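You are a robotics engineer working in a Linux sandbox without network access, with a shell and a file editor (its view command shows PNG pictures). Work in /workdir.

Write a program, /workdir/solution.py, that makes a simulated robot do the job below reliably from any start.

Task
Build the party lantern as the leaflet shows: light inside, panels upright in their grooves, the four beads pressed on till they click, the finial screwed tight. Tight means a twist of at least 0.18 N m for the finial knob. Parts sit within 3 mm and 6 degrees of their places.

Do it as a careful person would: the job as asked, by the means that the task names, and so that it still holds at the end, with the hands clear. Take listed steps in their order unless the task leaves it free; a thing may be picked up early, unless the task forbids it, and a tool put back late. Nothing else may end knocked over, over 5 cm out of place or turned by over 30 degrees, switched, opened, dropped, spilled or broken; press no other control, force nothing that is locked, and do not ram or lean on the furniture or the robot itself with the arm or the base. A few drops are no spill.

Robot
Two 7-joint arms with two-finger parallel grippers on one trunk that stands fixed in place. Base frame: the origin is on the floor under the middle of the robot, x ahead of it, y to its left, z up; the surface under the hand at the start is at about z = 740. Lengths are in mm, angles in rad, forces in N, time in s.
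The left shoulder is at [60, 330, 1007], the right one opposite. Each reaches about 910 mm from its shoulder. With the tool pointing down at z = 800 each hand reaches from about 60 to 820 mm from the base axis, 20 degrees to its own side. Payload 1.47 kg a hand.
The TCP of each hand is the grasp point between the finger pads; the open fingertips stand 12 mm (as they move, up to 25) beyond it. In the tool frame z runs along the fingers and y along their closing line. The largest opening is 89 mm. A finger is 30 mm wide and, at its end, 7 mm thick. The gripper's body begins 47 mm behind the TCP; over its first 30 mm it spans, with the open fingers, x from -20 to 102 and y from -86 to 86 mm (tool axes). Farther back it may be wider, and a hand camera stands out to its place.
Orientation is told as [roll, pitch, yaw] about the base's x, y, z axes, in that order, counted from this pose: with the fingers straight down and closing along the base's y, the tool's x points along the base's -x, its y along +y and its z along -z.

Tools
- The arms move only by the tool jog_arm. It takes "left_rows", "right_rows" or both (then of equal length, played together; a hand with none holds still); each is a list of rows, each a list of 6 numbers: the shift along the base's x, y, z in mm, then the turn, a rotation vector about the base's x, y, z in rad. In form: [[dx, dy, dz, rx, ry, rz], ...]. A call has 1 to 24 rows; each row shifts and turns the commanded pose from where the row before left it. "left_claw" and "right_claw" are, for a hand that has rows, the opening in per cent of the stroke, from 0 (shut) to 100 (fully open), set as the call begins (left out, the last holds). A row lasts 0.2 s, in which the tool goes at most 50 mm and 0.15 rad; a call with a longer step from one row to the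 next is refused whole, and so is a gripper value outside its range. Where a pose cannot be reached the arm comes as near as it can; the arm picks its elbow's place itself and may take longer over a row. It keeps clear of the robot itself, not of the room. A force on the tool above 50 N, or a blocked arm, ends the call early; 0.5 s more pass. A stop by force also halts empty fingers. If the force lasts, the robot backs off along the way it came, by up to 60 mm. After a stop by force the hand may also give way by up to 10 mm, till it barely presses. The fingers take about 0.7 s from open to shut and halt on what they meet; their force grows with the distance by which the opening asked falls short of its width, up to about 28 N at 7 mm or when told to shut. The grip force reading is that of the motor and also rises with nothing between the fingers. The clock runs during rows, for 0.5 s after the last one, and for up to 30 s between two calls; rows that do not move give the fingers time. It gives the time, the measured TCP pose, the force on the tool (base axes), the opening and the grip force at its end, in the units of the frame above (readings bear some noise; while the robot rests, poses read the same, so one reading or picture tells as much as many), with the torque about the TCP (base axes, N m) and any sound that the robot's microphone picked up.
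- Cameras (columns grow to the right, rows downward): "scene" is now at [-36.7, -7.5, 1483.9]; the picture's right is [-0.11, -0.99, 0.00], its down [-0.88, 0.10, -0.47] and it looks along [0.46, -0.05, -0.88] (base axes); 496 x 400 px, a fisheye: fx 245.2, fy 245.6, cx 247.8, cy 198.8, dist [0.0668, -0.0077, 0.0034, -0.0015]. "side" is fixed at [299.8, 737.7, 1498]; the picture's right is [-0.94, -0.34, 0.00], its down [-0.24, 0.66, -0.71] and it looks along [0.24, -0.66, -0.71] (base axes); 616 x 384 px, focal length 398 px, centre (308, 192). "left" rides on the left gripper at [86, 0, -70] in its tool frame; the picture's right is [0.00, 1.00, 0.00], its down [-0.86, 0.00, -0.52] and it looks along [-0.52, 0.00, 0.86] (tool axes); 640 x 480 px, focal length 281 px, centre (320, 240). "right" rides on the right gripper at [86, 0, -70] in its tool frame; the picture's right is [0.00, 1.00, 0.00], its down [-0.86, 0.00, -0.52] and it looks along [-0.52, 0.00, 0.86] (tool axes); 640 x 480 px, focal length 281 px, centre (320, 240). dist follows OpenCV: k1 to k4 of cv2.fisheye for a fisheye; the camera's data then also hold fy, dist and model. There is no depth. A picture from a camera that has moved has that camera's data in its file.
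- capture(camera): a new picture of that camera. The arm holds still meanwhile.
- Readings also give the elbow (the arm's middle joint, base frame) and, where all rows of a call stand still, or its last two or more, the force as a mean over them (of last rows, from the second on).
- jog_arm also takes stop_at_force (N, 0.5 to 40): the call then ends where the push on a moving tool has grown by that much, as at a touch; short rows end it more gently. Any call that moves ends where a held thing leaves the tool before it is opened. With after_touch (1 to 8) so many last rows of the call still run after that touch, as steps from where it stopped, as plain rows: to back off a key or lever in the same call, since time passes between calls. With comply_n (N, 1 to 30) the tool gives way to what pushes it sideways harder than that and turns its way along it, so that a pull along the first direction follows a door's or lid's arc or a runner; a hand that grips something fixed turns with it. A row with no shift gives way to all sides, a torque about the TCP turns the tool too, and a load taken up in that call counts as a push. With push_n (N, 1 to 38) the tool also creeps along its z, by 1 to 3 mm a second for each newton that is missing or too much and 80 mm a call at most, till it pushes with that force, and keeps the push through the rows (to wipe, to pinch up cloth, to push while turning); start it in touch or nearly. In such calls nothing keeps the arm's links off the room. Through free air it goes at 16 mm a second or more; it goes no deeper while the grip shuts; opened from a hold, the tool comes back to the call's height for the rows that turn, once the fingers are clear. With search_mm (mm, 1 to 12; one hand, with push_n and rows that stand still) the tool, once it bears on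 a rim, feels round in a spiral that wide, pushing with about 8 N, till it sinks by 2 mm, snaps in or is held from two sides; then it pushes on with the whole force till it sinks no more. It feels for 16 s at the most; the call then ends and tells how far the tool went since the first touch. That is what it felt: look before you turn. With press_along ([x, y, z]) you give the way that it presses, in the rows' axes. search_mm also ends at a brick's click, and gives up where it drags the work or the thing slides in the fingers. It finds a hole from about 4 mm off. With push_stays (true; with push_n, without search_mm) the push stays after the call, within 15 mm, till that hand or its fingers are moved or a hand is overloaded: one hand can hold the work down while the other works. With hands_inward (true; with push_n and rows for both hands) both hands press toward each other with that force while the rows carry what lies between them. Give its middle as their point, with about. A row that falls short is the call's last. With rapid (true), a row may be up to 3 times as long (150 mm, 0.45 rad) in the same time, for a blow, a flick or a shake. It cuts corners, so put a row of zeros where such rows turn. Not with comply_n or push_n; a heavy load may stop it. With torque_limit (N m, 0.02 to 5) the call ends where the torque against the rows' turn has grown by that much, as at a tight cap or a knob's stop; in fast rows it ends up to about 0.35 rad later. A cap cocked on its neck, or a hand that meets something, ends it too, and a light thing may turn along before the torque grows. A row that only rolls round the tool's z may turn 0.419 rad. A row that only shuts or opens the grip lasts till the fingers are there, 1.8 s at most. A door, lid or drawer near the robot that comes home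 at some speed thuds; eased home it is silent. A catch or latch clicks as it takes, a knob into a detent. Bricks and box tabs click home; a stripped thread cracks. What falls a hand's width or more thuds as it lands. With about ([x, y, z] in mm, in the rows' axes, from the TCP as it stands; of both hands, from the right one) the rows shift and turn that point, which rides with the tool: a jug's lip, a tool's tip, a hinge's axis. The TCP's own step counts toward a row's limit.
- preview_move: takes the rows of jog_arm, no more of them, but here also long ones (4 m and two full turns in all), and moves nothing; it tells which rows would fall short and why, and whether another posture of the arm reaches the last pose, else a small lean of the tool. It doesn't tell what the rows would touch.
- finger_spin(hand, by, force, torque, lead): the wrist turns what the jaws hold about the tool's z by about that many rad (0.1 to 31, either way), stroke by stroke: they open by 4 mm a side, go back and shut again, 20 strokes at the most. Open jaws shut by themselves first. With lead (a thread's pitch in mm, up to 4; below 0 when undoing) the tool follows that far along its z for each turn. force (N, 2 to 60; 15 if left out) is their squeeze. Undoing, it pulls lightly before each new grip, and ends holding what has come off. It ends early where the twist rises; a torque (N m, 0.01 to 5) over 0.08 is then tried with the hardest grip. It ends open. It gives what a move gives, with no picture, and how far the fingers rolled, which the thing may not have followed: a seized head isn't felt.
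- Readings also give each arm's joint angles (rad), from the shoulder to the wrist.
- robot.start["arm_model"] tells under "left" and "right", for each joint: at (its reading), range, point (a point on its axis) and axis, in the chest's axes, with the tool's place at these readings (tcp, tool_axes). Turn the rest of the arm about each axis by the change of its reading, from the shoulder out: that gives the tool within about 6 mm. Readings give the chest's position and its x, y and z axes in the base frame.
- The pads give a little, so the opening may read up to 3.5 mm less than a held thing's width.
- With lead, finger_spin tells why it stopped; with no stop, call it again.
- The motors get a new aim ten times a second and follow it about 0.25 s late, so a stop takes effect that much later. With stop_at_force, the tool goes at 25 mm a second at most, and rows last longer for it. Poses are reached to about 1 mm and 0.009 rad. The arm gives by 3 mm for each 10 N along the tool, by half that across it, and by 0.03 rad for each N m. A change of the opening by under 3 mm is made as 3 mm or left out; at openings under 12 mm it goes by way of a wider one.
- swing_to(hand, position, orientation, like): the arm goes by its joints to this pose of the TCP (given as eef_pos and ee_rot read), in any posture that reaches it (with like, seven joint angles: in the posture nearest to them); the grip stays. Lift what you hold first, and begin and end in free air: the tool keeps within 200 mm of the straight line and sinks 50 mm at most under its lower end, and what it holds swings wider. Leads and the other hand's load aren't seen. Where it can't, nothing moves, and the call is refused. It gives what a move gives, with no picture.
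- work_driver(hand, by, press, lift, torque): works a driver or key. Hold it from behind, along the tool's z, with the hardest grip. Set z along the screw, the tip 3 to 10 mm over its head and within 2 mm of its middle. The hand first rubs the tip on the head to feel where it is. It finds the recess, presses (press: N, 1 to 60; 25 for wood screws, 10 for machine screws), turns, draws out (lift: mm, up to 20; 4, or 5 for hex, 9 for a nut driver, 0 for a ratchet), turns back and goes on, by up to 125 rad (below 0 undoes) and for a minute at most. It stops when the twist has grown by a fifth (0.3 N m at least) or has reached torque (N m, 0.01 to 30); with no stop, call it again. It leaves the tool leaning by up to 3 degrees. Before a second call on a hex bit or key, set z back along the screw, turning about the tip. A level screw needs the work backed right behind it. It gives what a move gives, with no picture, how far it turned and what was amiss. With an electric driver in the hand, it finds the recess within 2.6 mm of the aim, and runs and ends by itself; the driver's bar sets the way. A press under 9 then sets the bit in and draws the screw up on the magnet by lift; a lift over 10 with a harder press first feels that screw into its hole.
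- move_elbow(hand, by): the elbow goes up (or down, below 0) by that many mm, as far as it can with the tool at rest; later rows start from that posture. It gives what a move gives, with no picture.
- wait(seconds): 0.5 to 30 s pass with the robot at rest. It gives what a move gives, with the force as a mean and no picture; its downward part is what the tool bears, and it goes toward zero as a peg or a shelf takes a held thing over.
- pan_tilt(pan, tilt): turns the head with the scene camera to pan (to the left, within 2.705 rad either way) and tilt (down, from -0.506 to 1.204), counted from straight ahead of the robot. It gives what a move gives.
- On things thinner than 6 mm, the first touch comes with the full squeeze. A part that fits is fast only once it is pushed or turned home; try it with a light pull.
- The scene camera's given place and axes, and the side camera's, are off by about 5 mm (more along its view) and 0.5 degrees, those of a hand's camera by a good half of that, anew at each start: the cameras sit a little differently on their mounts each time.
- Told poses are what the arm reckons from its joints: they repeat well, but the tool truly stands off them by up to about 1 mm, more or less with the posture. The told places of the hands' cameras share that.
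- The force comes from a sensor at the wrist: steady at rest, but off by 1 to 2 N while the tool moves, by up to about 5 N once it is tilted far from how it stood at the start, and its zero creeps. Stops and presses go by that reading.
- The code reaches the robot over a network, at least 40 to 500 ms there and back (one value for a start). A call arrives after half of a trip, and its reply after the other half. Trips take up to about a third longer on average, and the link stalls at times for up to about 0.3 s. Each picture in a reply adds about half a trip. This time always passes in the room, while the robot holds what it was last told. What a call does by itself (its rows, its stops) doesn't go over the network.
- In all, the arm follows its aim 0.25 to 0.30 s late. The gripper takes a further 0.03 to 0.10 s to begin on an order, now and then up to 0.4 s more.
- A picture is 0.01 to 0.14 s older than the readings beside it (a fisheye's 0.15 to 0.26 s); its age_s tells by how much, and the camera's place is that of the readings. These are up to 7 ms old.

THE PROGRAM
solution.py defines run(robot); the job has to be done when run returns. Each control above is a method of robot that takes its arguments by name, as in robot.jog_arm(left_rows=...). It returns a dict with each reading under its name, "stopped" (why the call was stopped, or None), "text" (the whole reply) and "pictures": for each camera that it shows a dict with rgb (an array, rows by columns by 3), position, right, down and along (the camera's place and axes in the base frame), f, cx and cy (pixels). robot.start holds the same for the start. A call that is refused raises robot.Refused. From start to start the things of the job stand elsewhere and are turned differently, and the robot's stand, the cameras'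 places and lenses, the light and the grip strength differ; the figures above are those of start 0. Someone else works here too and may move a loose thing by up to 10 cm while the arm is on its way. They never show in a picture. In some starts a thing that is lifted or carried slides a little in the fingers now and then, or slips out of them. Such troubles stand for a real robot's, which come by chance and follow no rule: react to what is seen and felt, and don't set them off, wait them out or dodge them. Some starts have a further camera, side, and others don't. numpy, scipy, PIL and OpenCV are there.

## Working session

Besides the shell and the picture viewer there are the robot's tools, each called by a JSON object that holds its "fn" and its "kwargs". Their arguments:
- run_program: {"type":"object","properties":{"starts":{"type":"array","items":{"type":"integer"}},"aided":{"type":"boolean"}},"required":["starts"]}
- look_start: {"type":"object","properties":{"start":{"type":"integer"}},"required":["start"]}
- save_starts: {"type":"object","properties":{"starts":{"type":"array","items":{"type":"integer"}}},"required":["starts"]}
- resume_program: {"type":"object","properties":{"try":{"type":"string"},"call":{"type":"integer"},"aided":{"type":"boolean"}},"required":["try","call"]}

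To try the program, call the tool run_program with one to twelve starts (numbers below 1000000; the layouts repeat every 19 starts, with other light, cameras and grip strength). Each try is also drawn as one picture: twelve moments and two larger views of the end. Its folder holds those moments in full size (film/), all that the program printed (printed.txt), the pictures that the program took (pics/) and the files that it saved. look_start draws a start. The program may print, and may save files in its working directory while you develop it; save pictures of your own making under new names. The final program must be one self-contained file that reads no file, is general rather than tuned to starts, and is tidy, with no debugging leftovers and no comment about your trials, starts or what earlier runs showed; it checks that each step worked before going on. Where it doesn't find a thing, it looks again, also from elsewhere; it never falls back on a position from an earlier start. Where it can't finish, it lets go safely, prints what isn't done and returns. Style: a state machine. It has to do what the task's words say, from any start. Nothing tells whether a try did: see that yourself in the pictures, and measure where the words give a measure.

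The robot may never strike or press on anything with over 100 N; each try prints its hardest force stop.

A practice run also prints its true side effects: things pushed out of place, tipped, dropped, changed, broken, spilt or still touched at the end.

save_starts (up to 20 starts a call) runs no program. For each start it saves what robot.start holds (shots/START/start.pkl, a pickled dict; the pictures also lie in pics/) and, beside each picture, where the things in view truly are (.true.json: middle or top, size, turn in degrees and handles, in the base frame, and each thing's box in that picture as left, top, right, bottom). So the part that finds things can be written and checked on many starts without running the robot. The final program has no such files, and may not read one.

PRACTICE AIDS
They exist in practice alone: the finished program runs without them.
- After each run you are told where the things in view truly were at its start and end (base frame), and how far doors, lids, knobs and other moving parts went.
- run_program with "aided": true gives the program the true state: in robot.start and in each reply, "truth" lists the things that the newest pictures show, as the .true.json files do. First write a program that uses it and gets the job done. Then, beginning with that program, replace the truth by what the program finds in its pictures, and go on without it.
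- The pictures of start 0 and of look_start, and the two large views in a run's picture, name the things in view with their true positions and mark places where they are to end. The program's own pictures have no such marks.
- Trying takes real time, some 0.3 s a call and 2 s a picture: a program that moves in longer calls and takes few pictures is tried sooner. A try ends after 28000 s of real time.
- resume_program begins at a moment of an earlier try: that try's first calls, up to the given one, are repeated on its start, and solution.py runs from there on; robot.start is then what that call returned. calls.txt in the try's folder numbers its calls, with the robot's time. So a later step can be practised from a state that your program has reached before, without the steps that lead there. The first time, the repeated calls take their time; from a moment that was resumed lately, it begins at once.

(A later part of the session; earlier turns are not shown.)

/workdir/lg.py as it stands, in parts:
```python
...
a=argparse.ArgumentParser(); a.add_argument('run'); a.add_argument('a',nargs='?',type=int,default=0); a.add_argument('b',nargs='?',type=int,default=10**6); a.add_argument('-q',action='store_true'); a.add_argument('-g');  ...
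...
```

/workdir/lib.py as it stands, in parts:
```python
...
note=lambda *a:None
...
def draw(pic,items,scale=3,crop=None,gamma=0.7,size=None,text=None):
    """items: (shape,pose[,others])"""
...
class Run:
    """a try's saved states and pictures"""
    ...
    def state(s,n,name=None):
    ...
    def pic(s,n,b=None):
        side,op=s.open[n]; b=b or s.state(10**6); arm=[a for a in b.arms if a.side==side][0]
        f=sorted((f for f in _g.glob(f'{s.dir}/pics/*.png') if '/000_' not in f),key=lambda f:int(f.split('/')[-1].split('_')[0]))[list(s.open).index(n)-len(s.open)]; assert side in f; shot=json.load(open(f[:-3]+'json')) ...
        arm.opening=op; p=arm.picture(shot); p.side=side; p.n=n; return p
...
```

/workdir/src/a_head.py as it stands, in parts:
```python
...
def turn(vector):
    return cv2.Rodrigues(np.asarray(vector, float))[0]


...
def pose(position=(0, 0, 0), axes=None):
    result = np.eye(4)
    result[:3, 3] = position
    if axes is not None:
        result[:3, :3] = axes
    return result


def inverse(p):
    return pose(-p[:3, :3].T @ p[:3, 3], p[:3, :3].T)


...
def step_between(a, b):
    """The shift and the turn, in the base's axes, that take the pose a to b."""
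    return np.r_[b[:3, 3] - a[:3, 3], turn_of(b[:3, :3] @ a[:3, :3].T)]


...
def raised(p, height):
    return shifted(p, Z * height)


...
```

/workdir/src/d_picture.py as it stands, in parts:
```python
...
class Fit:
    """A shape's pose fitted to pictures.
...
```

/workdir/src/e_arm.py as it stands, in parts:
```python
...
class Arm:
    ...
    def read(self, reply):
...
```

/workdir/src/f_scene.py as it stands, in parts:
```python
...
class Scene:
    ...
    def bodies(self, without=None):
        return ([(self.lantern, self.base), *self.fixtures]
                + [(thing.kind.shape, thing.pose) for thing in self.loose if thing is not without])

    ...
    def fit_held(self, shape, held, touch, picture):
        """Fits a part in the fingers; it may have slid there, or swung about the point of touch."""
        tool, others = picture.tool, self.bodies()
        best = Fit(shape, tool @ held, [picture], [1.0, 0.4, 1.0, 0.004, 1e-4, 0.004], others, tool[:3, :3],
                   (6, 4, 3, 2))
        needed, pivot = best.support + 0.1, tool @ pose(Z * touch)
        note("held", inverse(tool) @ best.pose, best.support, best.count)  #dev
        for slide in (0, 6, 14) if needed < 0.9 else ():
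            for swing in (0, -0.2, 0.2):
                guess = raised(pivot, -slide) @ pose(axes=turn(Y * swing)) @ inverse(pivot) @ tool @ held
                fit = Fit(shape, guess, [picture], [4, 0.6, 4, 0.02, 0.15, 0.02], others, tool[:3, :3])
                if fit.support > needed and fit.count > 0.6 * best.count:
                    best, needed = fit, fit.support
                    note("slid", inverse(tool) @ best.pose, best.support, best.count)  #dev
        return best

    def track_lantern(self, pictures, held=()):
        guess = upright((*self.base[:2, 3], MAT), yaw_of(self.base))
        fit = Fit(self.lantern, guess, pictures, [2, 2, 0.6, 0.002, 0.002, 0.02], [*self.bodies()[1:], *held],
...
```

```bash
cd /workdir && cat lib.py t1.py t_run.py lg.py t_plan.py; ls runs shots
```

```text
"""development: loads the sources as one module"""
import glob as _g, pickle, json, time, sys
for _f in sorted(_g.glob('/workdir/src/[a-y]_*.py')): exec(compile(open(_f).read(),_f,'exec'))
note=lambda *a:None
np.set_printoptions(suppress=True,linewidth=200,precision=2)
from mont import mont
def told_camera(p): 
    u,_,v=np.linalg.svd(np.c_[p['right'],p['down'],p['along']]); return pose(p['position'],u@v)
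def told_tool(d,h): return pose(d[h+'_eef_pos'],Rotation.from_euler('xyz',d[h+'_ee_rot']).as_matrix()@DOWN)
def load_log(path):
    L=pickle.load(open(path,'rb')); out=[]; M={}
    for n,h,p,d in L: M.setdefault(h,[]).append(inverse(told_tool(d,h))@told_camera(p))
    M={h:pose(np.mean([m[:3,3] for m in ms],0),Rotation.from_matrix([m[:3,:3] for m in ms]).mean().as_matrix()) for h,ms in M.items()}
    for n,h,p,d in L:
        q=Picture(p,told_camera(p)@inverse(M[h]),M[h],d[h+'_opening']); q.name=n; q.side=h; q.d=d; out.append(q)
    return out
def truth(s):
    T={}
    for t in json.load(open(f'/workdir/shots/{s%19}/pics/000_scene.true.json'))['things']: T.setdefault(t['name'],[]).append(t)
    return T
def project(pic,pts): return pic.pixels(apply(inverse(pic.camera),np.atleast_2d(pts)))
def brief(p): return '(%.1f,%.1f,%.1f y%.1f t%.1f)'%(*p[:3,3],math.degrees(yaw_of(p)),math.degrees(tilt_of(p)))
def draw(pic,items,scale=3,crop=None,gamma=0.7,size=None,text=None):
    """items: (shape,pose[,others])"""
    ms=[Match(pic,it[0],it[1],(list(it[2]) if len(it)>2 else [])+([] if it[0] is FINGER else pic.hand()),2) for it in items]
    if crop is None:
        u=np.vstack([project(pic,apply(it[1],it[0].corners)) for it in items]); lo=np.maximum(u.min(0)-15,0); hi=np.minimum(u.max(0)+15,pic.size)
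        if (hi-lo).min()<5: lo,hi=np.zeros(2),pic.size
        crop=[int(lo[0]),int(lo[1]),int(hi[0]),int(hi[1])]
    im=pic.rgb[crop[1]:crop[3],crop[0]:crop[2]]
    if size: scale=size/max(im.shape[:2])
    im=cv2.resize((255*(im/255)**gamma).astype('u1'),None,fx=scale,fy=scale,interpolation=cv2.INTER_CUBIC)
    for m in ms:
        for f,n,o,w in zip(m.found,m.normals,m.off,m.weights):
            q=((f-o*n-crop[:2]+.5)*scale-.5)*8
            cv2.circle(im,(int(q[0]),int(q[1])),9 if scale>1.5 else 5,(0,255,255) if abs(o)<1 and w>.15 else (255,0,255),-1,cv2.LINE_AA,3)
    im=np.ascontiguousarray(im[::-1,::-1])
    if text: cv2.putText(im,text,(2,12),0,.45,(255,255,0),1)
    return im
import re as _re, io as _io
from PIL import Image as _Im
class Run:
    """a try's saved states and pictures"""
    def __init__(s,name):
        s.dir=_g.glob(f'/workdir/runs/*{name}')[0]; s.S=pickle.load(open(s.dir+'/states.pkl','rb')); s.open={}; o={'left':88.7,'right':88.7}
        for l in open(s.dir+'/log.txt'):
            m=_re.match(r'(\d+) (?:jog_arm |finger_spin hand=)(left|right).* o([\d.]+) j7',l)
            if m: o[m[2]]=float(m[3])
            m=_re.match(r'(\d+) capture camera=(left|right)',l)
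            if m: s.open[int(m[1])]=(m[2],o[m[2]])
    def state(s,n,name=None):
        k=[k for k in s.S if k[0]<=n and (name is None or k[1]==name)][-1]
        K={k.name:k for k in (BASE,LIGHT,POST,PANEL,FRAME,BEAD,LARGE_ROOF,SMALL_ROOF,FINIAL,STORE,LEAFLET)}
        SH={'s:'+n:k.shape for n,k in K.items()}; SH.update({'h:'+k.name:v for k,v in HOLDERS.items()})
        class U(pickle.Unpickler):
            def persistent_load(u,i): return globals()[i[2:]] if i[:2]=='c:' else K[i[2:]] if i[:2]=='k:' else SH.get(i)
        b=U(_io.BytesIO(s.S[k])).load(); built,b.scene.built,b.scene.lantern=b.scene.built,[],BASE.shape
        b.scene.built=built[:-1]
        if built: b.scene.add_to_lantern(built[-1])
        return b
    def pic(s,n,b=None):
        side,op=s.open[n]; b=b or s.state(10**6); arm=[a for a in b.arms if a.side==side][0]
        f=sorted((f for f in _g.glob(f'{s.dir}/pics/*.png') if '/000_' not in f),key=lambda f:int(f.split('/')[-1].split('_')[0]))[list(s.open).index(n)-len(s.open)]; assert side in f; shot=json.load(open(f[:-3]+'json')); shot['rgb']=np.array(_Im.open(f).convert('RGB'))
        arm.opening=op; p=arm.picture(shot); p.side=side; p.n=n; return p
    def pics(s,a,b):
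        st=s.state(10**6); return [s.pic(n,st) for n in s.open if a<=n<=b]
from lib import *
import re as _re
import builtins
for name in ('010_start12','010_start9'):
  r=Run(name)
  log=open(r.dir+'/log.txt').read()
  for n in [int(x) for x in _re.findall(r'\n(\d+) capture[^\n]*\n(?: +TRUTH[^\n]*\n)? +held',log)]:
    b=r.state(n); th=b.thing
    if th.kind not in (POST,PANEL,BEAD): continue
    p=r.pic(n); held=inverse(b.plan.hold.tool)
    f=b.scene.fit_held(th.kind.shape,held,16,p); e=step_between(held,inverse(p.tool)@f.pose)
    print('%d %s %.1f %.1f %.1f r%.0f s%.2f'%(n,th.kind.name[:2],*e[:3],e[4]*1e3,f.support),end=' | ')
  print()
"""dry run up to the first call"""
import runpy,pickle,os
os.makedirs('/tmp/dry',exist_ok=True); os.chdir('/tmp/dry')
m=runpy.run_path('/workdir/solution.py')
class R:
    class Refused(Exception): pass
    start=pickle.load(open('/workdir/shots/4/start.pkl','rb'))
    def __getattr__(s,n):
        def f(**k): print('CALL',n,str(k)[:200]); raise SystemExit
        return f
m['run'](R()); print(open('log.txt').read())
"""lg.py RUN [from call] [to call] [-q quiet: no plain moves] [-g regex]"""
import sys,re,glob,argparse
a=argparse.ArgumentParser(); a.add_argument('run'); a.add_argument('a',nargs='?',type=int,default=0); a.add_argument('b',nargs='?',type=int,default=10**6); a.add_argument('-q',action='store_true'); a.add_argument('-g'); a.add_argument('-w',type=int,default=200); a=a.parse_args()
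for d in sorted(glob.glob(f'/workdir/runs/*{a.run}')):
  n=0; print('#',d[14:])
  for l in open(d+'/log.txt'):
    m=re.match(r'(\d+) (jog|cap|prev|fing|wait|swing|move_)',l)
    if m: n=int(m[1])
    if not a.a<=n<=a.b: continue
    l=re.sub(r" KEYS .*","",l.rstrip()); l=re.sub(r"(left|right) joints allow a turn about the tool's z of: \[[^]]*\]( / )?","",l); l=re.sub(r' TEXT *$','',l)
    l=l.replace('jog_arm ','').replace('left_rows=','L').replace('right_rows=','R').replace('stop_at_force','saf').replace('the force on the tool changed by as much as was asked; the commanded p','touch').replace('capture camera=','cap ').replace('press_along=[0, 0, -1]','').replace('     ',' ')
    l=re.sub(r'(left|right)_claw=','c',l); l=re.sub(r' j7 \S+','',l)
    if a.g:
        if re.search(a.g,l): print(n,l[:a.w])
        continue
    if 'candidate' in l or re.match(r'\d+ cap',l) or 'every row' in l: continue
    if a.q and ((m and not re.search('STOP|TEXT|REFUSED|short',l)) or l.startswith('==')): continue
    print(l[:a.w])
from lib import *
import sys
class Fake:
    class Refused(Exception): pass
    def __init__(s,k): s.start=pickle.load(open(f'shots/{k}/start.pkl','rb'))
    def preview_move(s,**k): return {'text':'ok'}
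def tp(t,kind):
    R=turn(Z*math.radians(t['yaw']))
    if t['tilt']>45: R=R@turn(Y*QUARTER)
    return pose(t['centre'],R)@pose(-kind.shape.middle)
for s in map(int,sys.argv[1:]):
    T=truth(s); r=Fake(s); arms=[Arm(r,'left'),Arm(r,'right')]; sc=Scene(); pl=Planner(sc,arms)
    b=T['lantern base'][0]; sc.base=upright((*b['centre'][:2],MAT),math.radians(b['yaw']))
    p=min(T['lantern post'],key=lambda t:t['centre'][0]); sc.mat=upright((*p['centre'][:2],MAT),math.radians(p['yaw']+90))
    sc.fixtures+=[(HOLDERS[k],sc.mat@a) for k,a in STORED]; sc.loose+=[Thing(k,sc.mat@a,True) for k,a in STORED]
    sc.fixtures.append((LEAFLET.shape,raised(sc.mat@upright((310,-150,0)),-9)))
    for n,k in (('battery light',LIGHT),('top frame',FRAME),('large roof',LARGE_ROOF),('small roof',SMALL_ROOF),('corner bead',BEAD)):
        for t in T[n]: sc.loose.append(Thing(k,sc.at_rest(k,tp(t,k)),True))
    rng=np.random.default_rng(s)
    sc.loose.append(Thing(BEAD,sc.mat@upright((-30,-100,0)),True))
    sc.loose.append(Thing(FINIAL,sc.at_rest(FINIAL,sc.mat@upright((rng.uniform(-60,100),-560,0),rng.uniform(0,7))@FINIAL.rests[1][0]),True))
    out=[]
    for st in STEPS:
        for _ in range(3):
            t0=time.time(); th=min([t for t in sc.loose if t.kind is st.kind],key=lambda t:t.pose[0,3])
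            plan=pl.to_lantern(th,st.place) or pl.to_its_foot(th) or pl.to_a_better_place(th)
            if not plan: out.append(f'{st.kind.name}:NONE'); break
            a=plan.arm; H=plan.hold.tool; t1=time.time()
            o=[x for x in arms if x is not a][0]; o.tool=o.aim=o.posed(np.array([300,500*o.sign,1080]),o.sign*1.0); o.twist=o.sign*1.
            def go(g,load=()):
                w=pl.route(a,g,30,load); a.aim=a.tool=g; a.twist=a.twist_of(g); return len(w)
            n1=go(raised(plan.pick.part,plan.pick.lift)@H); sc.loose.remove(th)
            n2=go(raised(plan.put.part,plan.put.lift)@H,[(st.kind.shape,inverse(H))])
            L=lambda e:round(math.degrees(np.linalg.norm(lean_of(e.part@H))))
            out.append('%s %s%s %d/%d%s'%(st.kind.name[:2],a.side[0],'' if not plan.hold.lean else '(%d,%d)'%(L(plan.pick),L(plan.put)),n1,n2,' t%.0f+%.0f'%(t1-t0,time.time()-t1) if time.time()-t0>1.5 else ''))
            if plan.seats: break
            th.pose=sc.at_rest(th.kind,plan.put.part); sc.loose.append(th); out[-1]+='*'
        sc.add_to_lantern(st)
    print(s,'|'.join(out),flush=True)
runs:
002_start0
003_start3
004_start16
004_start2
004_start4
005_start9
006_start10
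006_start14
006_start6
007_start1
008_start4
009_start4
010_start12
010_start4
010_start9

shots:
0
1
10
11
12
13
14
15
16
17
18
2
3
4
5
6
7
8
9
```

```bash
cd /workdir && cat > t1.py <<'EOF'
from lib import *
import re as _re
import builtins
for name in sys.argv[1:]:
  r=Run(name)
  log=open(r.dir+'/log.txt').read()
  for n in [int(x) for x in _re.findall(r'\n(\d+) capture[^\n]*\n(?: +TRUTH[^\n]*\n)? +held',log)]:
    b=r.state(n); th=b.thing
    p=r.pic(n); held=inverse(b.plan.hold.tool); tool=p.tool; others=b.scene.bodies(th); shape=th.kind.shape
    base=Fit(shape, tool @ held, [p], [1.0, 0.4, 1.0, 0.004, 1e-4, 0.004], others, tool[:3, :3],(6, 4, 3, 2))
    pivot=tool@pose(Z*16); alt=[]
    for slide in (0, 6, 14):
      for swing in (0, -0.2, 0.2):
        guess = raised(pivot, -slide) @ pose(axes=turn(Y * swing)) @ inverse(pivot) @ tool @ held
        alt.append(Fit(shape, guess, [p], [4, 0.6, 4, 0.02, 0.15, 0.02], others, tool[:3, :3]))
    f=max(alt,key=lambda f:f.support*(f.count>0.6*base.count))
    e=step_between(held,inverse(p.tool)@f.pose); e0=step_between(held,inverse(p.tool)@base.pose)
    if f.support>base.support+0.05: print('%d %s %s base %.1f %.1f s%.2f n%d | alt %.1f %.1f %.1f r%.0f s%.2f n%d'%(n,b.state,th.kind.name,e0[0],e0[2],base.support,base.count,*e[:3],e[4]*1e3,f.support,f.count))
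    else: print('%d %s %s base %.1f %.1f s%.2f n%d'%(n,b.state,th.kind.name,e0[0],e0[2],base.support,base.count))
EOF
python3 t1.py 010_start12
```

```text
39 carry light base -0.2 1.6 s0.51 n95
41 line_up light base -0.2 1.5 s0.52 n94 | alt 0.5 -0.2 1.5 r69 s0.63 n94
46 line_up light base -0.2 1.5 s0.55 n95 | alt 0.6 -0.1 1.5 r85 s0.64 n94
50 release light base -0.3 1.7 s0.49 n69 | alt -3.8 0.1 4.4 r78 s0.61 n67
65 carry post base 0.4 0.2 s0.83 n140
67 line_up post base 0.3 0.2 s0.85 n189
71 line_up post base 0.1 0.3 s0.86 n190
75 line_up post base 0.2 0.1 s0.84 n189
80 release post base 0.3 -0.3 s0.84 n168
94 carry post base -0.1 -0.1 s0.78 n190
96 line_up post base 0.2 -0.1 s0.72 n139 | alt 0.1 -0.4 1.4 r15 s0.84 n141
103 release post base -0.2 -1.0 s0.72 n116 | alt 3.5 -0.5 15.4 r39 s0.86 n107
117 carry post base 0.3 0.2 s0.73 n141
119 line_up post base 0.1 0.7 s0.87 n141
125 release post base -0.1 0.0 s0.79 n116 | alt 2.8 -0.8 0.6 r34 s0.92 n165
139 carry post base 0.8 0.7 s0.91 n142
141 line_up post base 1.2 0.4 s0.95 n143
144 line_up post base 1.3 0.3 s0.94 n141
149 release post base 0.8 0.7 s0.95 n114
164 carry panel base 1.3 0.3 s0.89 n149 | alt 1.0 -0.2 6.1 r7 s0.94 n122
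167 line_up panel base 1.2 0.4 s0.93 n141
172 line_up panel base 1.2 0.4 s0.90 n144
175 release panel base -0.0 0.1 s0.88 n25
189 carry panel base -1.1 -0.0 s0.74 n161 | alt -2.9 -0.8 8.9 r41 s0.90 n133
191 line_up panel base -1.0 0.3 s0.72 n160 | alt -3.2 -0.4 11.1 r45 s0.85 n122
195 line_up panel base -1.0 0.3 s0.73 n160 | alt -3.2 -0.4 11.0 r45 s0.85 n122
198 line_up panel base -1.0 0.2 s0.72 n160 | alt -3.3 -0.4 11.1 r38 s0.85 n120
203 release panel base -0.1 -0.1 s0.25 n45 | alt -17.8 1.5 -3.6 r-217 s0.58 n35
217 carry panel base 1.0 0.2 s0.78 n146 | alt 1.4 -0.2 7.5 r16 s0.88 n118
220 line_up panel base 1.1 0.2 s0.85 n126 | alt 1.5 -0.4 7.9 r26 s0.90 n119
224 release panel base -0.0 0.1 s0.80 n26
238 carry panel base -1.4 -0.0 s0.77 n158 | alt -11.7 -0.4 4.6 r-73 s0.93 n127
240 line_up panel base -0.4 0.4 s0.78 n149
245 release panel base 0.0 0.2 s0.72 n39 | alt 13.3 -0.0 3.9 r128 s0.83 n37
264 carry top frame base 0.8 -0.1 s0.77 n245
266 line_up top frame base 0.5 0.3 s0.73 n254
271 release top frame base 0.3 0.2 s0.68 n237
285 carry bead base -0.0 0.4 s0.72 n51 | alt -4.1 -0.2 6.6 r100 s0.77 n55
287 line_up bead base 0.1 0.1 s0.64 n53 | alt 0.3 0.2 0.5 r68 s0.72 n43
291 click bead base 0.2 0.1 s0.73 n53
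295 release bead base 0.3 0.5 s0.27 n26 | alt -3.6 1.6 8.3 r33 s0.62 n21
315 carry bead base 1.9 1.1 s0.76 n53 | alt 2.6 0.0 0.9 r69 s0.83 n52
317 line_up bead base 1.9 1.2 s0.84 n54
321 line_up bead base 2.0 1.2 s0.78 n52
324 line_up bead base 1.9 1.3 s0.80 n53
329 click bead base 2.0 1.1 s0.75 n54 | alt 2.7 -0.1 0.9 r65 s0.81 n46
333 release bead base -0.2 -0.4 s0.63 n23 | alt -2.9 -0.1 -1.4 r-268 s0.80 n32
349 carry bead base 0.5 0.8 s0.80 n59 | alt 0.5 -0.0 1.6 r100 s0.86 n61
351 line_up bead base 0.5 0.9 s0.86 n66
357 click bead base 0.6 0.9 s0.81 n66 | alt 1.0 -0.2 2.2 r221 s0.86 n59
361 release bead base -1.5 -1.7 s0.80 n42 | alt 0.3 -0.2 -2.0 r187 s0.87 n54
377 carry bead base -0.3 -0.6 s0.64 n50 | alt 0.3 0.0 -0.9 r40 s0.80 n43
379 line_up bead base -0.3 -0.1 s0.84 n53
384 line_up bead base -0.3 -0.1 s0.83 n53
388 line_up bead base -0.3 -0.1 s0.84 n53
392 click bead base -0.3 -0.0 s0.84 n53
396 release bead base -1.3 -1.5 s0.78 n29
412 carry large roof base 1.7 -1.4 s0.77 n240 | alt 2.4 0.1 -1.4 r15 s0.85 n236
414 line_up large roof base 1.7 -1.3 s0.85 n238 | alt 2.4 0.1 -1.3 r15 s0.91 n237
418 line_up large roof base 1.7 -1.4 s0.84 n238 | alt 2.4 0.1 -1.3 r15 s0.91 n239
422 release large roof base 1.7 -1.4 s0.85 n240 | alt 2.4 0.1 -1.3 r16 s0.91 n240
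441 carry small roof base -1.8 0.2 s0.93 n173
445 line_up small roof base -1.7 0.1 s0.93 n173
450 line_up small roof base -1.7 0.2 s0.94 n173
454 release small roof base -1.6 0.1 s0.89 n171
478 carry finial base -0.2 0.2 s0.59 n79
481 set_down finial base 0.6 -0.3 s0.69 n78
500 carry finial base 0.6 -1.1 s0.84 n79
502 seat finial base 0.7 -1.2 s0.83 n77
504 screw finial base 0.6 -1.2 s0.75 n79
```

```bash
cd /workdir && python3 lg.py 010_start12 498 530 -w 420; ls runs/010_start12; tail -5 runs/010_start12/calls.txt | cut -c1-300
```

```text
# 010_start12
498 L[0 0 30.0 0 0 0]x2 saf=20 -> t839.3 [521.4 -75.8 806.4] [0 0.005 1.6] F[0.1 0.3 -0.4] T[-0.04 0.01 0] o25.5
499 L[0 0 21.9 0 0 0]x1 -> t840.4 [520.4 -75.3 828.0] [0 0.004 1.6] F[-0.2 0.2 -0.5] T[-0.04 -0.03 0] o25.5
== carry call 499 clock 840 real 4981 cpu 64 finial 1 tries 2
 held (0.7,0.1,26.0 y0.0 t0.4) [-0.001 -0.006 0] 0.85 79
501 L[-4.0 205.0 190.7 0.003 0.001 0.21]x14 -> t844.7 [516.9 129.8 1019.0] [-0.002 0.005 1.8] F[0 0.4 -0.6] T[-0.06 0 0] o25.5
== line_up call 501 clock 845 real 5003 cpu 64 finial 1 tries 2
 held (1.2,0.1,25.8 y0.0 t0.3) [-0.002 0.006 0] 0.79 79
 lantern (517.2,129.0,748.9 y14.2 t0.4) 0.88 418
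 error [-0.267 0.184 0.503 4.2 3.1 -0]
 settled [-0.267 0.184 0.503 4.2 3.1 -0]
== seat call 502 clock 845 real 5005 cpu 64 finial 1 tries 2
503 L[0 0 -17.5 0 0 0]x9 saf=6 -> t847.7 [516.8 129.8 1010.2] [-0.002 0.005 1.8] F[-0.5 0.2 0] T[-0.02 -0.02 0.01] o25.5 STOP stopped in row 7 (left hand): the force on the tool changed by as much
 lowered 6.99 [-0.5 0.2 0]
 held (1.5,0.2,25.5 y0.0 t0.2) [-0.003 -0.001 0] 0.79 79
 seated 7.17
== screw call 504 clock 848 real 5036 cpu 64 finial 1 tries 2
505 finger_spin hand=left by=20 force=20 torque=0.25 lead=2.00 -> t910.3 [518.3 129.7 1006.7] [0.01 0.007 0.239] F[0 0.4 -0.3] T[-0.05 0 0] o38.7 TEXT fingers rolled: 17.279 / strokes: 7
 spun 3.85 [0 0.4 -0.3]
506 finger_spin hand=left by=20 force=20 torque=0.25 lead=2.00 -> t970.7 [518.3 130.0 1004.3] [-0.001 -0.003 0.058] F[0.3 0.4 -0.5] T[-0.06 0.04 0.01] o38.7 TEXT fingers rolled: 15.882 / strokes: 6
 spun 1.43 [0.3 0.4 -0.5]
== release call 506 clock 971 real 6199 cpu 65 finial 1 tries 2
507 L[0 0 0 0 0 0]x1 c44.72 -> t971.8 [518.3 130.0 1004.3] [-0.001 -0.003 0.058] F[0.3 0.1 -0.5] T[-0.01 0.03 0.01] o38.7
508 L[0 0 55.0 0 0 0]x2 -> t973.1 [517.9 130.2 1058.8] [0.002 -0.002 0.06] F[0.1 0.9 -1.4] T[-0.12 0.02 -0.01] o38.7
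== check call 508 clock 973 real 6207 cpu 65 finial 1 tries 2
 TRUTH lantern base [517.0, 130.0, 822.0] y-76.0 t0.0 | lantern post [450.0, 169.0, 816.0] y-76.0 t0.0 | blossom panel [531.0, 76.0, 819.0] y15.0 t0.0 | blossom panel [464.0, 116.0, 819.0] y104.0 t0.0 | blossom panel [504.0, 182.0, 819.0] y14.0 t0.0 | blossom panel [571.0, 143.0, 819.0] y104.0 t0.0 | large roof [518.0, 130.0, 930.0] y-77.0 t0.0 | small roof [517.0, 129.0, 964.0] y-168.0 t0.0
 lantern (516.9,129.9,748.7 y12.5 t0.1) 0.77 408
 checked (0.6,0.4,0.3 y0.1 t0.3) 0.71 78
== choose call 509 clock 973 real 6210 cpu 65  0 tries 0
== finish call 509 clock 973 real 6210 cpu 65  0 tries 0
510 L[-218.3 370.0 30.7 -0.001 0.004 1.7]x20 -> t978.6 [299.7 499.3 1090.4] [0.002 0.002 1.8] F[0 0.3 -0.6] T[-0.04 0 0.01] o38.7
calls.txt
film
film.png
log.txt
pics
printed.txt
solution.py
states.pkl
506 970.7 s finger_spin
507 971.8 s jog_arm
508 973.1 s jog_arm
509 973.4 s capture
510 978.6 s jog_arm
```

```bash
cd /workdir && python3 lg.py 010_start12 284 400 -w 200 -g 'push_n|snap|lowered|pressed|checked'; grep -c . runs/010_start12/log.txt; grep '^==' runs/010_start12/log.txt | awk '{print $2,$6}' | awk 'NR>1{t[p]+=$2-q} {p=$1;q=$2} END{for(k in t)print k,t[k]}'; nproc; free -g | head -2
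```

```text
# 010_start12
290  lowered 1.91 [0.5 2.0 5.3]
292 292 L[0 0 0 0 0 0]x8 push_n=15  -> t516.8 [555.9 198.1 911.0] [-0.003 0.007 2.1] F[-4.0 1.4 14.6] T[-0.04 0.07 -0.01] o17.6 TEXT heard: snap
292  pressed 15 0.97 [-4.0 1.4 14.6]
293 293 L[0 0 0 0 0 0]x8 push_n=26  -> t519.3 [556.5 198.6 910.6] [-0.007 0.011 2.1] F[-6.8 1.1 26.7] T[-0.06 0.13 -0.02] o17.6
293  pressed 26 0.57 [-6.8 1.1 26.7]
294 294 L[0 0 0 0 0 0]x8 push_n=38  -> t521.8 [557.0 198.3 908.5] [0 0.007 2.1] F[-9.8 -0.4 37.5] T[0.03 0.51 -0.01] o17.6
294  pressed 38 -1.53 [-9.8 -0.4 37.5]
300  checked (-0.0,0.1,2.4 y0.1 t0.0) 0.76 57
328  lowered 8.63 [-0.9 0.3 0.7]
330 330 L[0 0 0 0 0 0]x8 push_n=15  -> t569.6 [447.0 170.0 910.6] [0.005 0.002 -2.6] F[-5.2 2.4 14.7] T[0.04 0.1 0] o17.6 TEXT heard: snap
330  pressed 15 0.52 [-5.2 2.4 14.7]
331 331 L[0 0 0 0 0 0]x8 push_n=26  -> t572.1 [447.5 170.3 908.3] [0.004 0.005 -2.6] F[-10.1 2.5 26.1] T[0.13 0.2 -0.03] o17.6
331  pressed 26 -1.78 [-10.1 2.5 26.1]
332 332 L[0 0 0 0 0 0]x8 push_n=38  -> t574.6 [447.8 170.4 908.2] [0.004 0.003 -2.6] F[-13.9 2.3 38.1] T[0.17 0.41 -0.02] o17.6
332  pressed 38 -1.88 [-13.9 2.3 38.1]
338  checked (-0.0,-0.4,2.1 y-0.0 t0.0) 0.93 55
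356  lowered 1.59 [0 1.0 0.6]
358 358 L[0 0 0 0 0 0]x8 push_n=15  -> t611.4 [476.0 63.7 912.5] [-0.005 0.012 -2.9] F[-3.4 3.2 15.2] T[0.02 0.04 0.02] o18.0
358  pressed 15 1.39 [-3.4 3.2 15.2]
359 359 L[0 0 0 0 0 0]x8 push_n=26  -> t613.9 [477.2 63.8 908.7] [-0.002 0.014 -2.9] F[-5.8 3.9 25.3] T[0 0.11 0.03] o18.0
359  pressed 26 -2.40 [-5.8 3.9 25.3]
360 360 L[0 0 0 0 0 0]x8 push_n=38  -> t616.3 [477.4 63.6 908.6] [-0.002 0.012 -2.9] F[-9.8 4.4 37.9] T[0.03 0.35 0.04] o18.0
360  pressed 38 -2.51 [-9.8 4.4 37.9]
366  checked (0.2,0.2,1.9 y0.1 t0.1) 0.81 54
391  lowered 1.56 [-0.5 1.0 0.9]
393 393 L[0 0 0 0 0 0]x8 push_n=15  -> t659.3 [584.6 91.0 910.3] [-0.002 -0.002 -2.9] F[-6.0 2.7 14.4] T[0.03 0.11 -0.02] o17.6 TEXT heard: snap
393  pressed 15 0.25 [-6.0 2.7 14.4]
394 394 L[0 0 0 0 0 0]x8 push_n=26  -> t661.7 [586.0 91.1 910.2] [0.002 0.005 -2.9] F[-6.9 2.2 26.2] T[0.01 0.15 0.03] o17.6
394  pressed 26 0.15 [-6.9 2.2 26.2]
395 395 L[0 0 0 0 0 0]x8 push_n=38  -> t664.3 [586.6 91.4 908.8] [0.002 0.007 -2.9] F[-9.1 2.1 38.1] T[0.06 0.36 0.05] o17.6
395  pressed 38 -1.25 [-9.1 2.1 38.1]
1142
carry 98
survey 48
inspect 53
check 0
seat 116
choose 18
approach 96
grasp 172
set_down 7
click 32
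release 67
screw 123
line_up 106
search 37
2
               total        used        free      shared  buff/cache   available
Mem:               3           0           3           0           0           3
```

```bash
cd /workdir && python3 - <<'EOF'
import re
def sub(f,a,b):
    s=open(f).read(); assert s.count(a)==1,(f,a,s.count(a)); open(f,'w').write(s.replace(a,b))
sub('src/f_scene.py','''        needed, pivot = best.support + 0.1, tool @ pose(Z * touch)
        note("held", inverse(tool) @ best.pose, best.support, best.count)  #dev
        for slide in (0, 6, 14) if needed < 0.9 else ():
            for swing in (0, -0.2, 0.2):
                guess = raised(pivot, -slide) @ pose(axes=turn(Y * swing)) @ inverse(pivot) @ tool @ held
                fit = Fit(shape, guess, [picture], [4, 0.6, 4, 0.02, 0.15, 0.02], others, tool[:3, :3])
                if fit.support > needed and fit.count > 0.6 * best.count:
                    best, needed = fit, fit.support
                    note("slid", inverse(tool) @ best.pose, best.support, best.count)  #dev
        return best
''','''        note("held", inverse(tool) @ best.pose, best.support, best.count)  #dev
        support, found = max(0.65, best.support + 0.13), max(30, 1.15 * best.support * best.count)
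        pivot = tool @ pose(Z * touch)
        for slide in (0, 6, 14) if support < 0.92 else ():
            for swing in (0, -0.2, 0.2):
                guess = raised(pivot, -slide) @ pose(axes=turn(Y * swing)) @ inverse(pivot) @ tool @ held
                fit = Fit(shape, guess, [picture], [4, 0.6, 4, 0.02, 0.15, 0.02], others, tool[:3, :3])
                if fit.support > support and fit.support * fit.count > found:
                    best, found = fit, fit.support * fit.count
                    note("slid", inverse(tool) @ best.pose, best.support, best.count)  #dev
        return best
''')
EOF
cat > t2.py <<'EOF'
"""pretend slides: give fit_held a wrong prior"""
from lib import *
import re as _re
for name in sys.argv[1:]:
  r=Run(name)
  log=open(r.dir+'/log.txt').read(); seen=Counter()
  for n in [int(x) for x in _re.findall(r'\n(\d+) capture[^\n]*\n(?: +TRUTH[^\n]*\n)? +held',log)]:
    b=r.state(n); th=b.thing
    if b.state!='carry' or seen[th.kind]>=2: continue
    seen[th.kind]+=1
    p=r.pic(n); held=b.held; out=[]
    for dx,dz,sw in ((0,0,0),(0,3,0),(0,6,0),(0,12,0),(0,0,.06),(0,3,-.15),(4,0,0)):
        pv=pose(Z*16); prior=pose((dx,0,-dz))@pv@pose(axes=turn(Y*sw))@inverse(pv)@held
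        f=b.scene.fit_held(th.kind.shape,prior,16,p); e=step_between(held,inverse(p.tool)@f.pose)
        out.append('%.1f %.1f r%.0f s%.2f'%(e[0],e[2],e[4]*1e3,f.support))
    print(n,th.kind.name,' | '.join(out))
EOF
python3 t2.py 010_start12 010_start9
```

```text
Traceback (most recent call last):
  File "/workdir/t2.py", line 11, in <module>
    p=r.pic(n); held=b.held; out=[]
                     ^^^^^^
  File "/workdir/src/h_build.py", line 52, in held
    return self.plan.arm.load[0][1] if self.plan and self.plan.arm.load else None
                                                     ^^^^^^^^^^^^^^^^^^
AttributeError: 'Arm' object has no attribute 'load'
```

```bash
cd /workdir && sed -i "s/held=b.held;/held=b.__dict__.get('held') if 'held' in b.__dict__ else b.held;/" t2.py && python3 t2.py 010_start12 010_start9
```

```text
39 light -0.5 1.0 r0 s0.51 | 0.3 -0.2 r0 s0.43 | 2.3 -3.8 r0 s0.37 | -0.9 -12.2 r-0 s0.06 | 0.3 0.8 r60 s0.51 | 0.4 -3.5 r-150 s0.34 | 0.5 0.2 r-0 s0.48
65 post 0.7 0.1 r0 s0.83 | 0.6 0.9 r9 s0.88 | 0.6 0.9 r9 s0.87 | 1.7 -1.6 r42 s0.77 | 4.9 1.9 r60 s0.71 | 1.7 -1.4 r43 s0.76 | 0.8 0.6 r8 s0.87
94 post 0.8 0.1 r0 s0.72 | -0.6 5.6 r-17 s0.85 | 1.5 1.1 r15 s0.78 | 2.8 -1.8 r40 s0.76 | 3.4 -0.7 r60 s0.72 | 1.3 1.4 r18 s0.83 | 2.1 -1.0 r0 s0.81
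164 panel 1.2 0.1 r-0 s0.89 | 2.0 -0.6 r0 s0.89 | 2.0 -4.1 r0 s0.78 | 2.3 -0.6 r-3 s0.89 | 3.7 -1.0 r60 s0.80 | 2.2 -0.5 r-5 s0.90 | 2.6 -0.6 r-0 s0.89
189 panel -0.1 -0.1 r0 s0.72 | 0.2 -1.0 r0 s0.74 | 0.8 -4.3 r0 s0.72 | 1.3 -1.6 r71 s0.84 | 4.1 0.8 r60 s0.75 | 1.3 -1.5 r70 s0.83 | 1.1 -1.4 r64 s0.83
264 top frame 1.1 -0.6 r0 s0.77 | 1.1 -0.6 r0 s0.76 | 1.1 -0.6 r0 s0.77 | 1.1 -0.6 r1 s0.76 | 1.1 -0.6 r1 s0.76 | 1.2 -0.7 r0 s0.76 | 1.2 -0.7 r0 s0.77
285 bead -0.3 0.2 r-0 s0.74 | 0.9 -1.3 r-0 s0.65 | -2.3 1.6 r-168 s0.71 | -3.4 3.9 r-46 s0.72 | 0.2 0.1 r60 s0.73 | 0.1 -1.6 r-150 s0.65 | 1.1 -1.3 r-0 s0.69
315 bead 0.5 0.3 r0 s0.77 | 1.6 -1.0 r0 s0.79 | 0.7 0.8 r98 s0.82 | -0.5 1.1 r-78 s0.73 | 0.9 0.3 r60 s0.81 | 0.8 0.6 r73 s0.83 | 1.7 -1.1 r-0 s0.78
412 large roof 0.5 -0.6 r0 s0.78 | 0.6 -0.7 r0 s0.79 | 0.6 -0.9 r0 s0.78 | 1.2 -0.5 r15 s0.85 | 1.2 -0.4 r15 s0.85 | 1.2 -0.4 r15 s0.85 | 0.6 -0.7 r0 s0.79
441 small roof -0.4 0.2 r0 s0.92 | -0.3 -0.0 r0 s0.93 | -0.2 -0.2 r0 s0.92 | -0.5 0.3 r4 s0.93 | -0.5 0.3 r4 s0.93 | -0.4 0.2 r4 s0.93 | -0.3 0.0 r0 s0.93
478 finial -0.1 0.0 r-0 s0.59 | 0.9 -1.3 r0 s0.60 | -0.1 -5.6 r0 s0.27 | 0.4 -11.0 r-0 s0.30 | 0.7 0.3 r60 s0.62 | -1.4 -3.6 r-150 s0.49 | 1.3 -1.2 r0 s0.60
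500 finial 0.4 -0.7 r-0 s0.84 | 1.0 -1.2 r-0 s0.84 | 1.0 -1.8 r-27 s0.85 | 1.0 -1.8 r-27 s0.85 | 0.5 0.2 r60 s0.76 | 0.6 -1.5 r-42 s0.81 | 1.2 -1.4 r-0 s0.84
34 light 0.1 0.4 r0 s0.44 | 0.9 -0.2 r0 s0.43 | -1.0 -6.3 r-0 s0.09 | -0.7 -12.2 r-0 s0.07 | 0.7 0.3 r60 s0.42 | -2.7 -2.8 r-150 s0.18 | 2.0 -0.9 r-0 s0.38
55 post 1.3 0.5 r0 s0.72 | 0.3 -2.5 r-0 s0.70 | 0.2 -6.4 r0 s0.71 | -5.0 2.7 r-93 s0.74 | -3.7 4.7 r-66 s0.81 | -5.7 8.8 r-97 s0.75 | 2.4 -0.5 r0 s0.71
79 post 1.3 0.8 r0 s0.74 | 0.3 -2.4 r-0 s0.71 | -0.6 5.9 r-24 s0.82 | 1.5 1.8 r11 s0.78 | 4.0 -0.4 r60 s0.63 | -7.0 -5.3 r-121 s0.70 | 2.5 -0.3 r0 s0.72
153 panel 0.6 0.9 r0 s0.92 | 0.7 -1.9 r-0 s0.82 | 3.6 -0.6 r12 s0.91 | 3.6 -0.6 r14 s0.95 | 4.2 -0.7 r60 s0.89 | 3.5 -0.5 r15 s0.94 | 3.4 -0.4 r-0 s0.90
177 panel 3.2 21.3 r84 s0.82 | 12.5 15.4 r187 s0.75 | 12.4 17.0 r191 s0.79 | -1.1 -11.8 r0 s0.31 | 3.7 21.3 r110 s0.78 | 5.6 19.6 r191 s0.81 | 2.9 21.3 r56 s0.80
```

```bash
cd /workdir && python3 lg.py 010_start9 170 190 -w 230; cat > /tmp/a.py <<'EOF'
import sys; sys.path.insert(0,'/workdir')
from lib import *
r=Run('010_start9'); ims=[]
for n in (153,177,55,79):
    b=r.state(n); p=r.pic(n); held=inverse(b.plan.hold.tool)
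    ims.append(draw(p,[(b.thing.kind.shape,p.tool@held)],crop=[240,120,400,420],size=750,text=str(n)))
cv2.imwrite('v/a.png',np.hstack(ims)[...,::-1])
EOF
python3 /tmp/a.py
```

```text
# 010_start9
 track panel (479.2,287.7,749.0 y90.5 t0.5) 0.86 143 moved 0.36
== grasp call 170 clock 295 real 1674 cpu 40 panel 11 tries 0
171 L[-0.671 0.349 -10.0 0 -0.008 0.004]x1 -> t296.5 [477.3 286.9 885.4] [-0.009 0.003 1.6] F[0.2 0.7 0.7] T[-0.1 0.02 0] o17.9
172 L[0 0 -43.8 0 0 0]x4 saf=6 -> t299.4 [476.8 286.9 841.7] [-0.01 0.002 1.6] F[0.2 0 0.5] T[0.01 0.03 0] o17.9
 track panel (480.4,287.2,748.9 y90.4 t1.2) 0.82 168 moved 1.33
174 L[0 0 0 0 0 0]x1 c0.00 -> t300.9 [479.0 286.4 842.1] [-0.016 0.002 1.6] F[2.9 0 0.5] T[-0.05 -0.25 -0.14] o3.5
175 L[0 0 30.0 0 0 0]x2 saf=20 -> t302.9 [477.6 286.7 871.8] [-0.011 0 1.6] F[1.0 0.1 0] T[-0.03 -0.08 -0.06] o3.5
176 L[0 0 23.8 -0 0 0]x1 -> t303.9 [477.5 286.7 895.8] [-0.007 0 1.6] F[0 0 0.3] T[0.01 0 -0.01] o3.5
== carry call 176 clock 304 real 1731 cpu 40 panel 11 tries 1
 TRUTH lantern post [436.0, -49.0, 816.0] y-90.0 t0.0 | blossom panel [479.0, 286.0, 831.0] y-89.0 t1.0 | blossom panel [547.0, 3.0, 819.0] y89.0 t0.0
 held (-0.7,-0.8,93.3 y-0.4 t1.0) [0.013 0.012 -0.006] 0.53 162
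 slid (2.3,-1.0,114.6 y-0.1 t4.9) [0.009 0.084 -0.002] 0.82 138
178 L[21.4 -227.3 121.7 0.052 0.099 1.5]x19 -> t309.0 [497.8 59.6 1017.3] [0.009 -0.082 3.1] F[-0.2 0.2 0.5] T[-0.01 -0.03 0] o3.5
== line_up call 178 clock 309 real 1754 cpu 40 panel 11 tries 1
 TRUTH blossom panel [493.0, 60.0, 952.0] y-1.0 t5.0
 held (1.9,-0.6,114.9 y-0.0 t4.2) [0.003 0.073 -0] 0.78 133
 lantern (492.2,5.7,749.3 y-0.6 t0.1) 0.86 757
 error [3.1 0.184 1.4 1.6 -8.3 6.3]
180 L[2.1 0.046 0.06 -0 -0.008 0.006]x1 -> t310.5 [500.3 59.2 1016.8] [0.009 -0.073 3.1] F[0 0.2 0.4] T[-0.02 0 0] o3.5
181 L[-1.3 2.0 0 0 0 0]x1 -> t311.5 [499.4 61.5 1017.1] [0.009 -0.073 3.1] F[-0.1 0.1 0.1] T[0 -0.01 -0.01] o3.5
 settled [-0.401 -0.317 0.898 5.8 -0.513 -0.976]
 TRUTH blossom panel [495.0, 61.0, 952.0] y-1.0 t4.0
 held (1.7,-0.4,115.1 y-0.0 t3.7) [0.001 0.064 -0] 0.71 143
 lantern (492.1,5.5,749.2 y-0.7 t0.1) 0.87 762
 error [0.647 -1.2 1.6 6.0 -7.9 -2.8]
183 L[-0.256 -1.2 0.052 -0 -0.008 0]x1 -> t313.2 [498.7 59.8 1018.0] [0.011 -0.068 3.1] F[0 0 0.6] T[0.01 0 -0.02] o3.5
184 L[0 0.389 0.001 0.01 0 -0]x1 -> t314.1 [498.7 60.1 1017.6] [0.002 -0.064 3.1] F[-0.1 0.2 0.2] T[-0.02 -0.01 -0.01] o3.5
 settled [-0.503 0.241 0.568 1.3 0.159 -1.1]
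== seat call 184 clock 314 real 1780 cpu 41 panel 11 tries 1
185 L[0 0 -135.4 0 0 0]x18 saf=6 -> t319.9 [497.8 60.5 934.9] [0.002 -0.064 3.1] F[-1.2 0.4 1.1] T[-0.02 0 -0.01] o3.5 STOP stopped in row 14 (left hand): the force on the tool changed by as muc
 lowered 50.73 [-1.2 0.4 1.1]
186 L[0 0 0 0 0 0]x2 push_n=10  search_mm=3 -> t326.6 [493.7 60.7 884.5] [0 -0.023 3.1] F[-0.1 0.7 1.0] T[-0.04 -0.01 0] o3.5 STOP stopped in row 2 (left hand): it sank and bears again, or is held from TEXT the left tool went sinc
 searched 0.20 [-0.1 0.7 1.0]
 TRUTH lantern post [437.0, -49.0, 816.0] y-91.0 t0.0 | lantern post [548.0, 60.0, 816.0] y-91.0 t0.0 | blossom panel [493.0, 61.0, 820.0] y-1.0 t1.0
 held (1.4,-0.4,115.4 y0.1 t3.4) [0 0.059 0.001] 0.64 56
 seated -0.30
== release call 187 clock 327 real 1894 cpu 41 panel 11 tries 1
188 L[0 0 0 0 0 0]x1 c20.22 -> t328.1 [493.6 60.4 884.4] [0 -0.023 3.1] F[-0.2 0.5 0.6] T[-0.06 -0.02 -0.01] o17.9
189 L[0 0 55.0 0 0 0]x2 -> t329.3 [493.2 60.5 939.7] [0 -0.021 3.1] F[-0.1 0.1 0.5] T[-0.01 0 -0.01] o17.9
== check call 189 clock 329 real 1906 cpu 41 panel 11 tries 1
 TRUTH blossom panel [493.0, 61.0, 819.0] y-1.0 t0.0
 lantern (492.2,5.8,748.7 y-0.8 t0.1) 0.82 945
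 checked (0.1,-0.1,0.6 y0.3 t0.1) 0.97 96
== choose call 190 clock 329 real 1908 cpu 41 panel 10 tries 0
```

View /workdir/v/a.png

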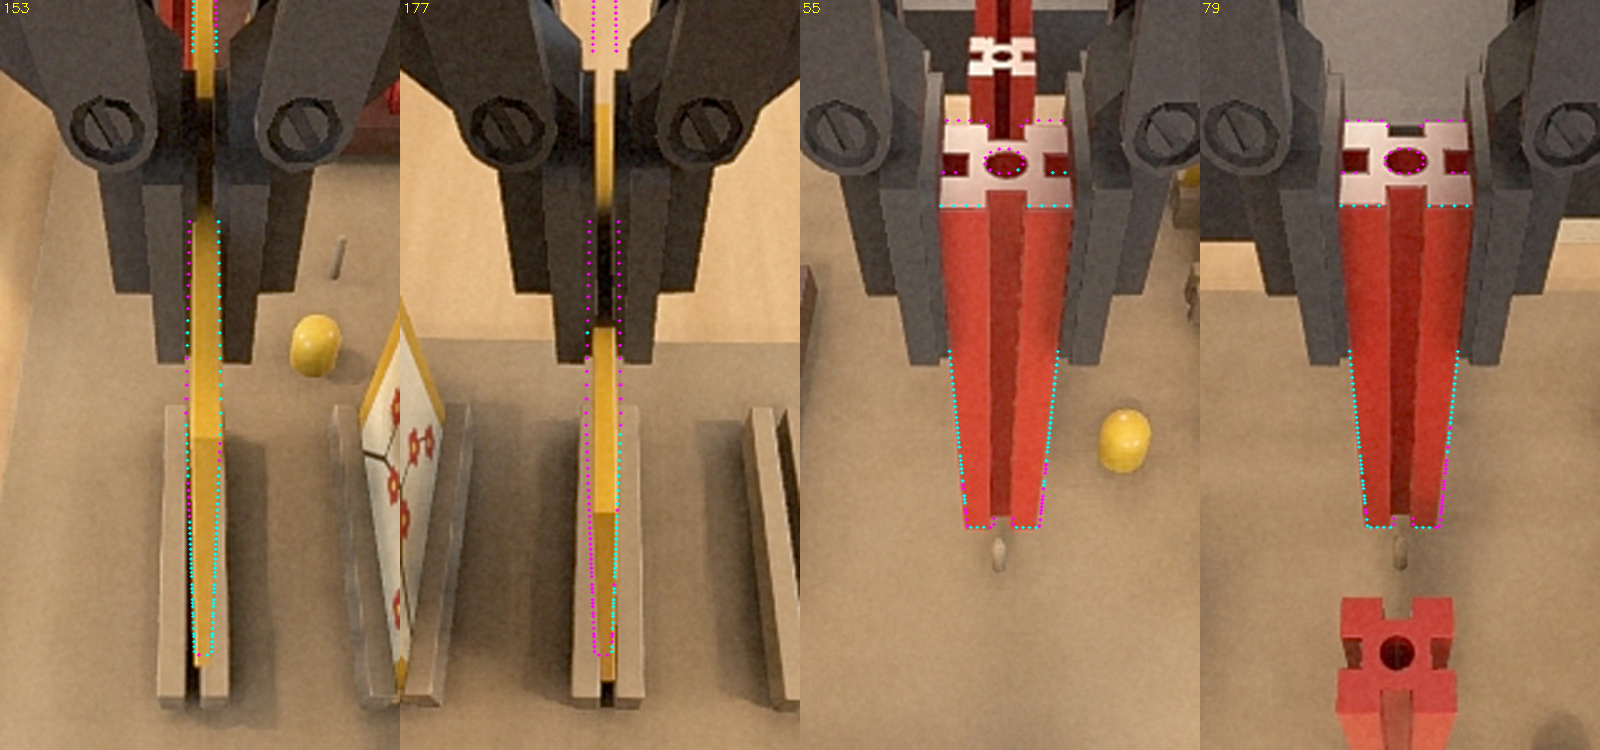

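```bash
cd /workdir && cat > /tmp/a.py <<'EOF'
import sys; sys.path.insert(0,'/workdir')
from lib import *
ims=[]
for name,n in (('010_start9',34),('010_start12',39),('010_start12',285),('010_start12',500)):
    r=Run(name); b=r.state(n); p=r.pic(n); held=b.__dict__['held']
    ims.append(draw(p,[(b.thing.kind.shape,p.tool@held)],crop=[240,200,400,400],size=500,text=str(n)))
cv2.imwrite('v/a.png',np.hstack(ims)[...,::-1])
EOF
python3 /tmp/a.py
```

```text
(no output)
```

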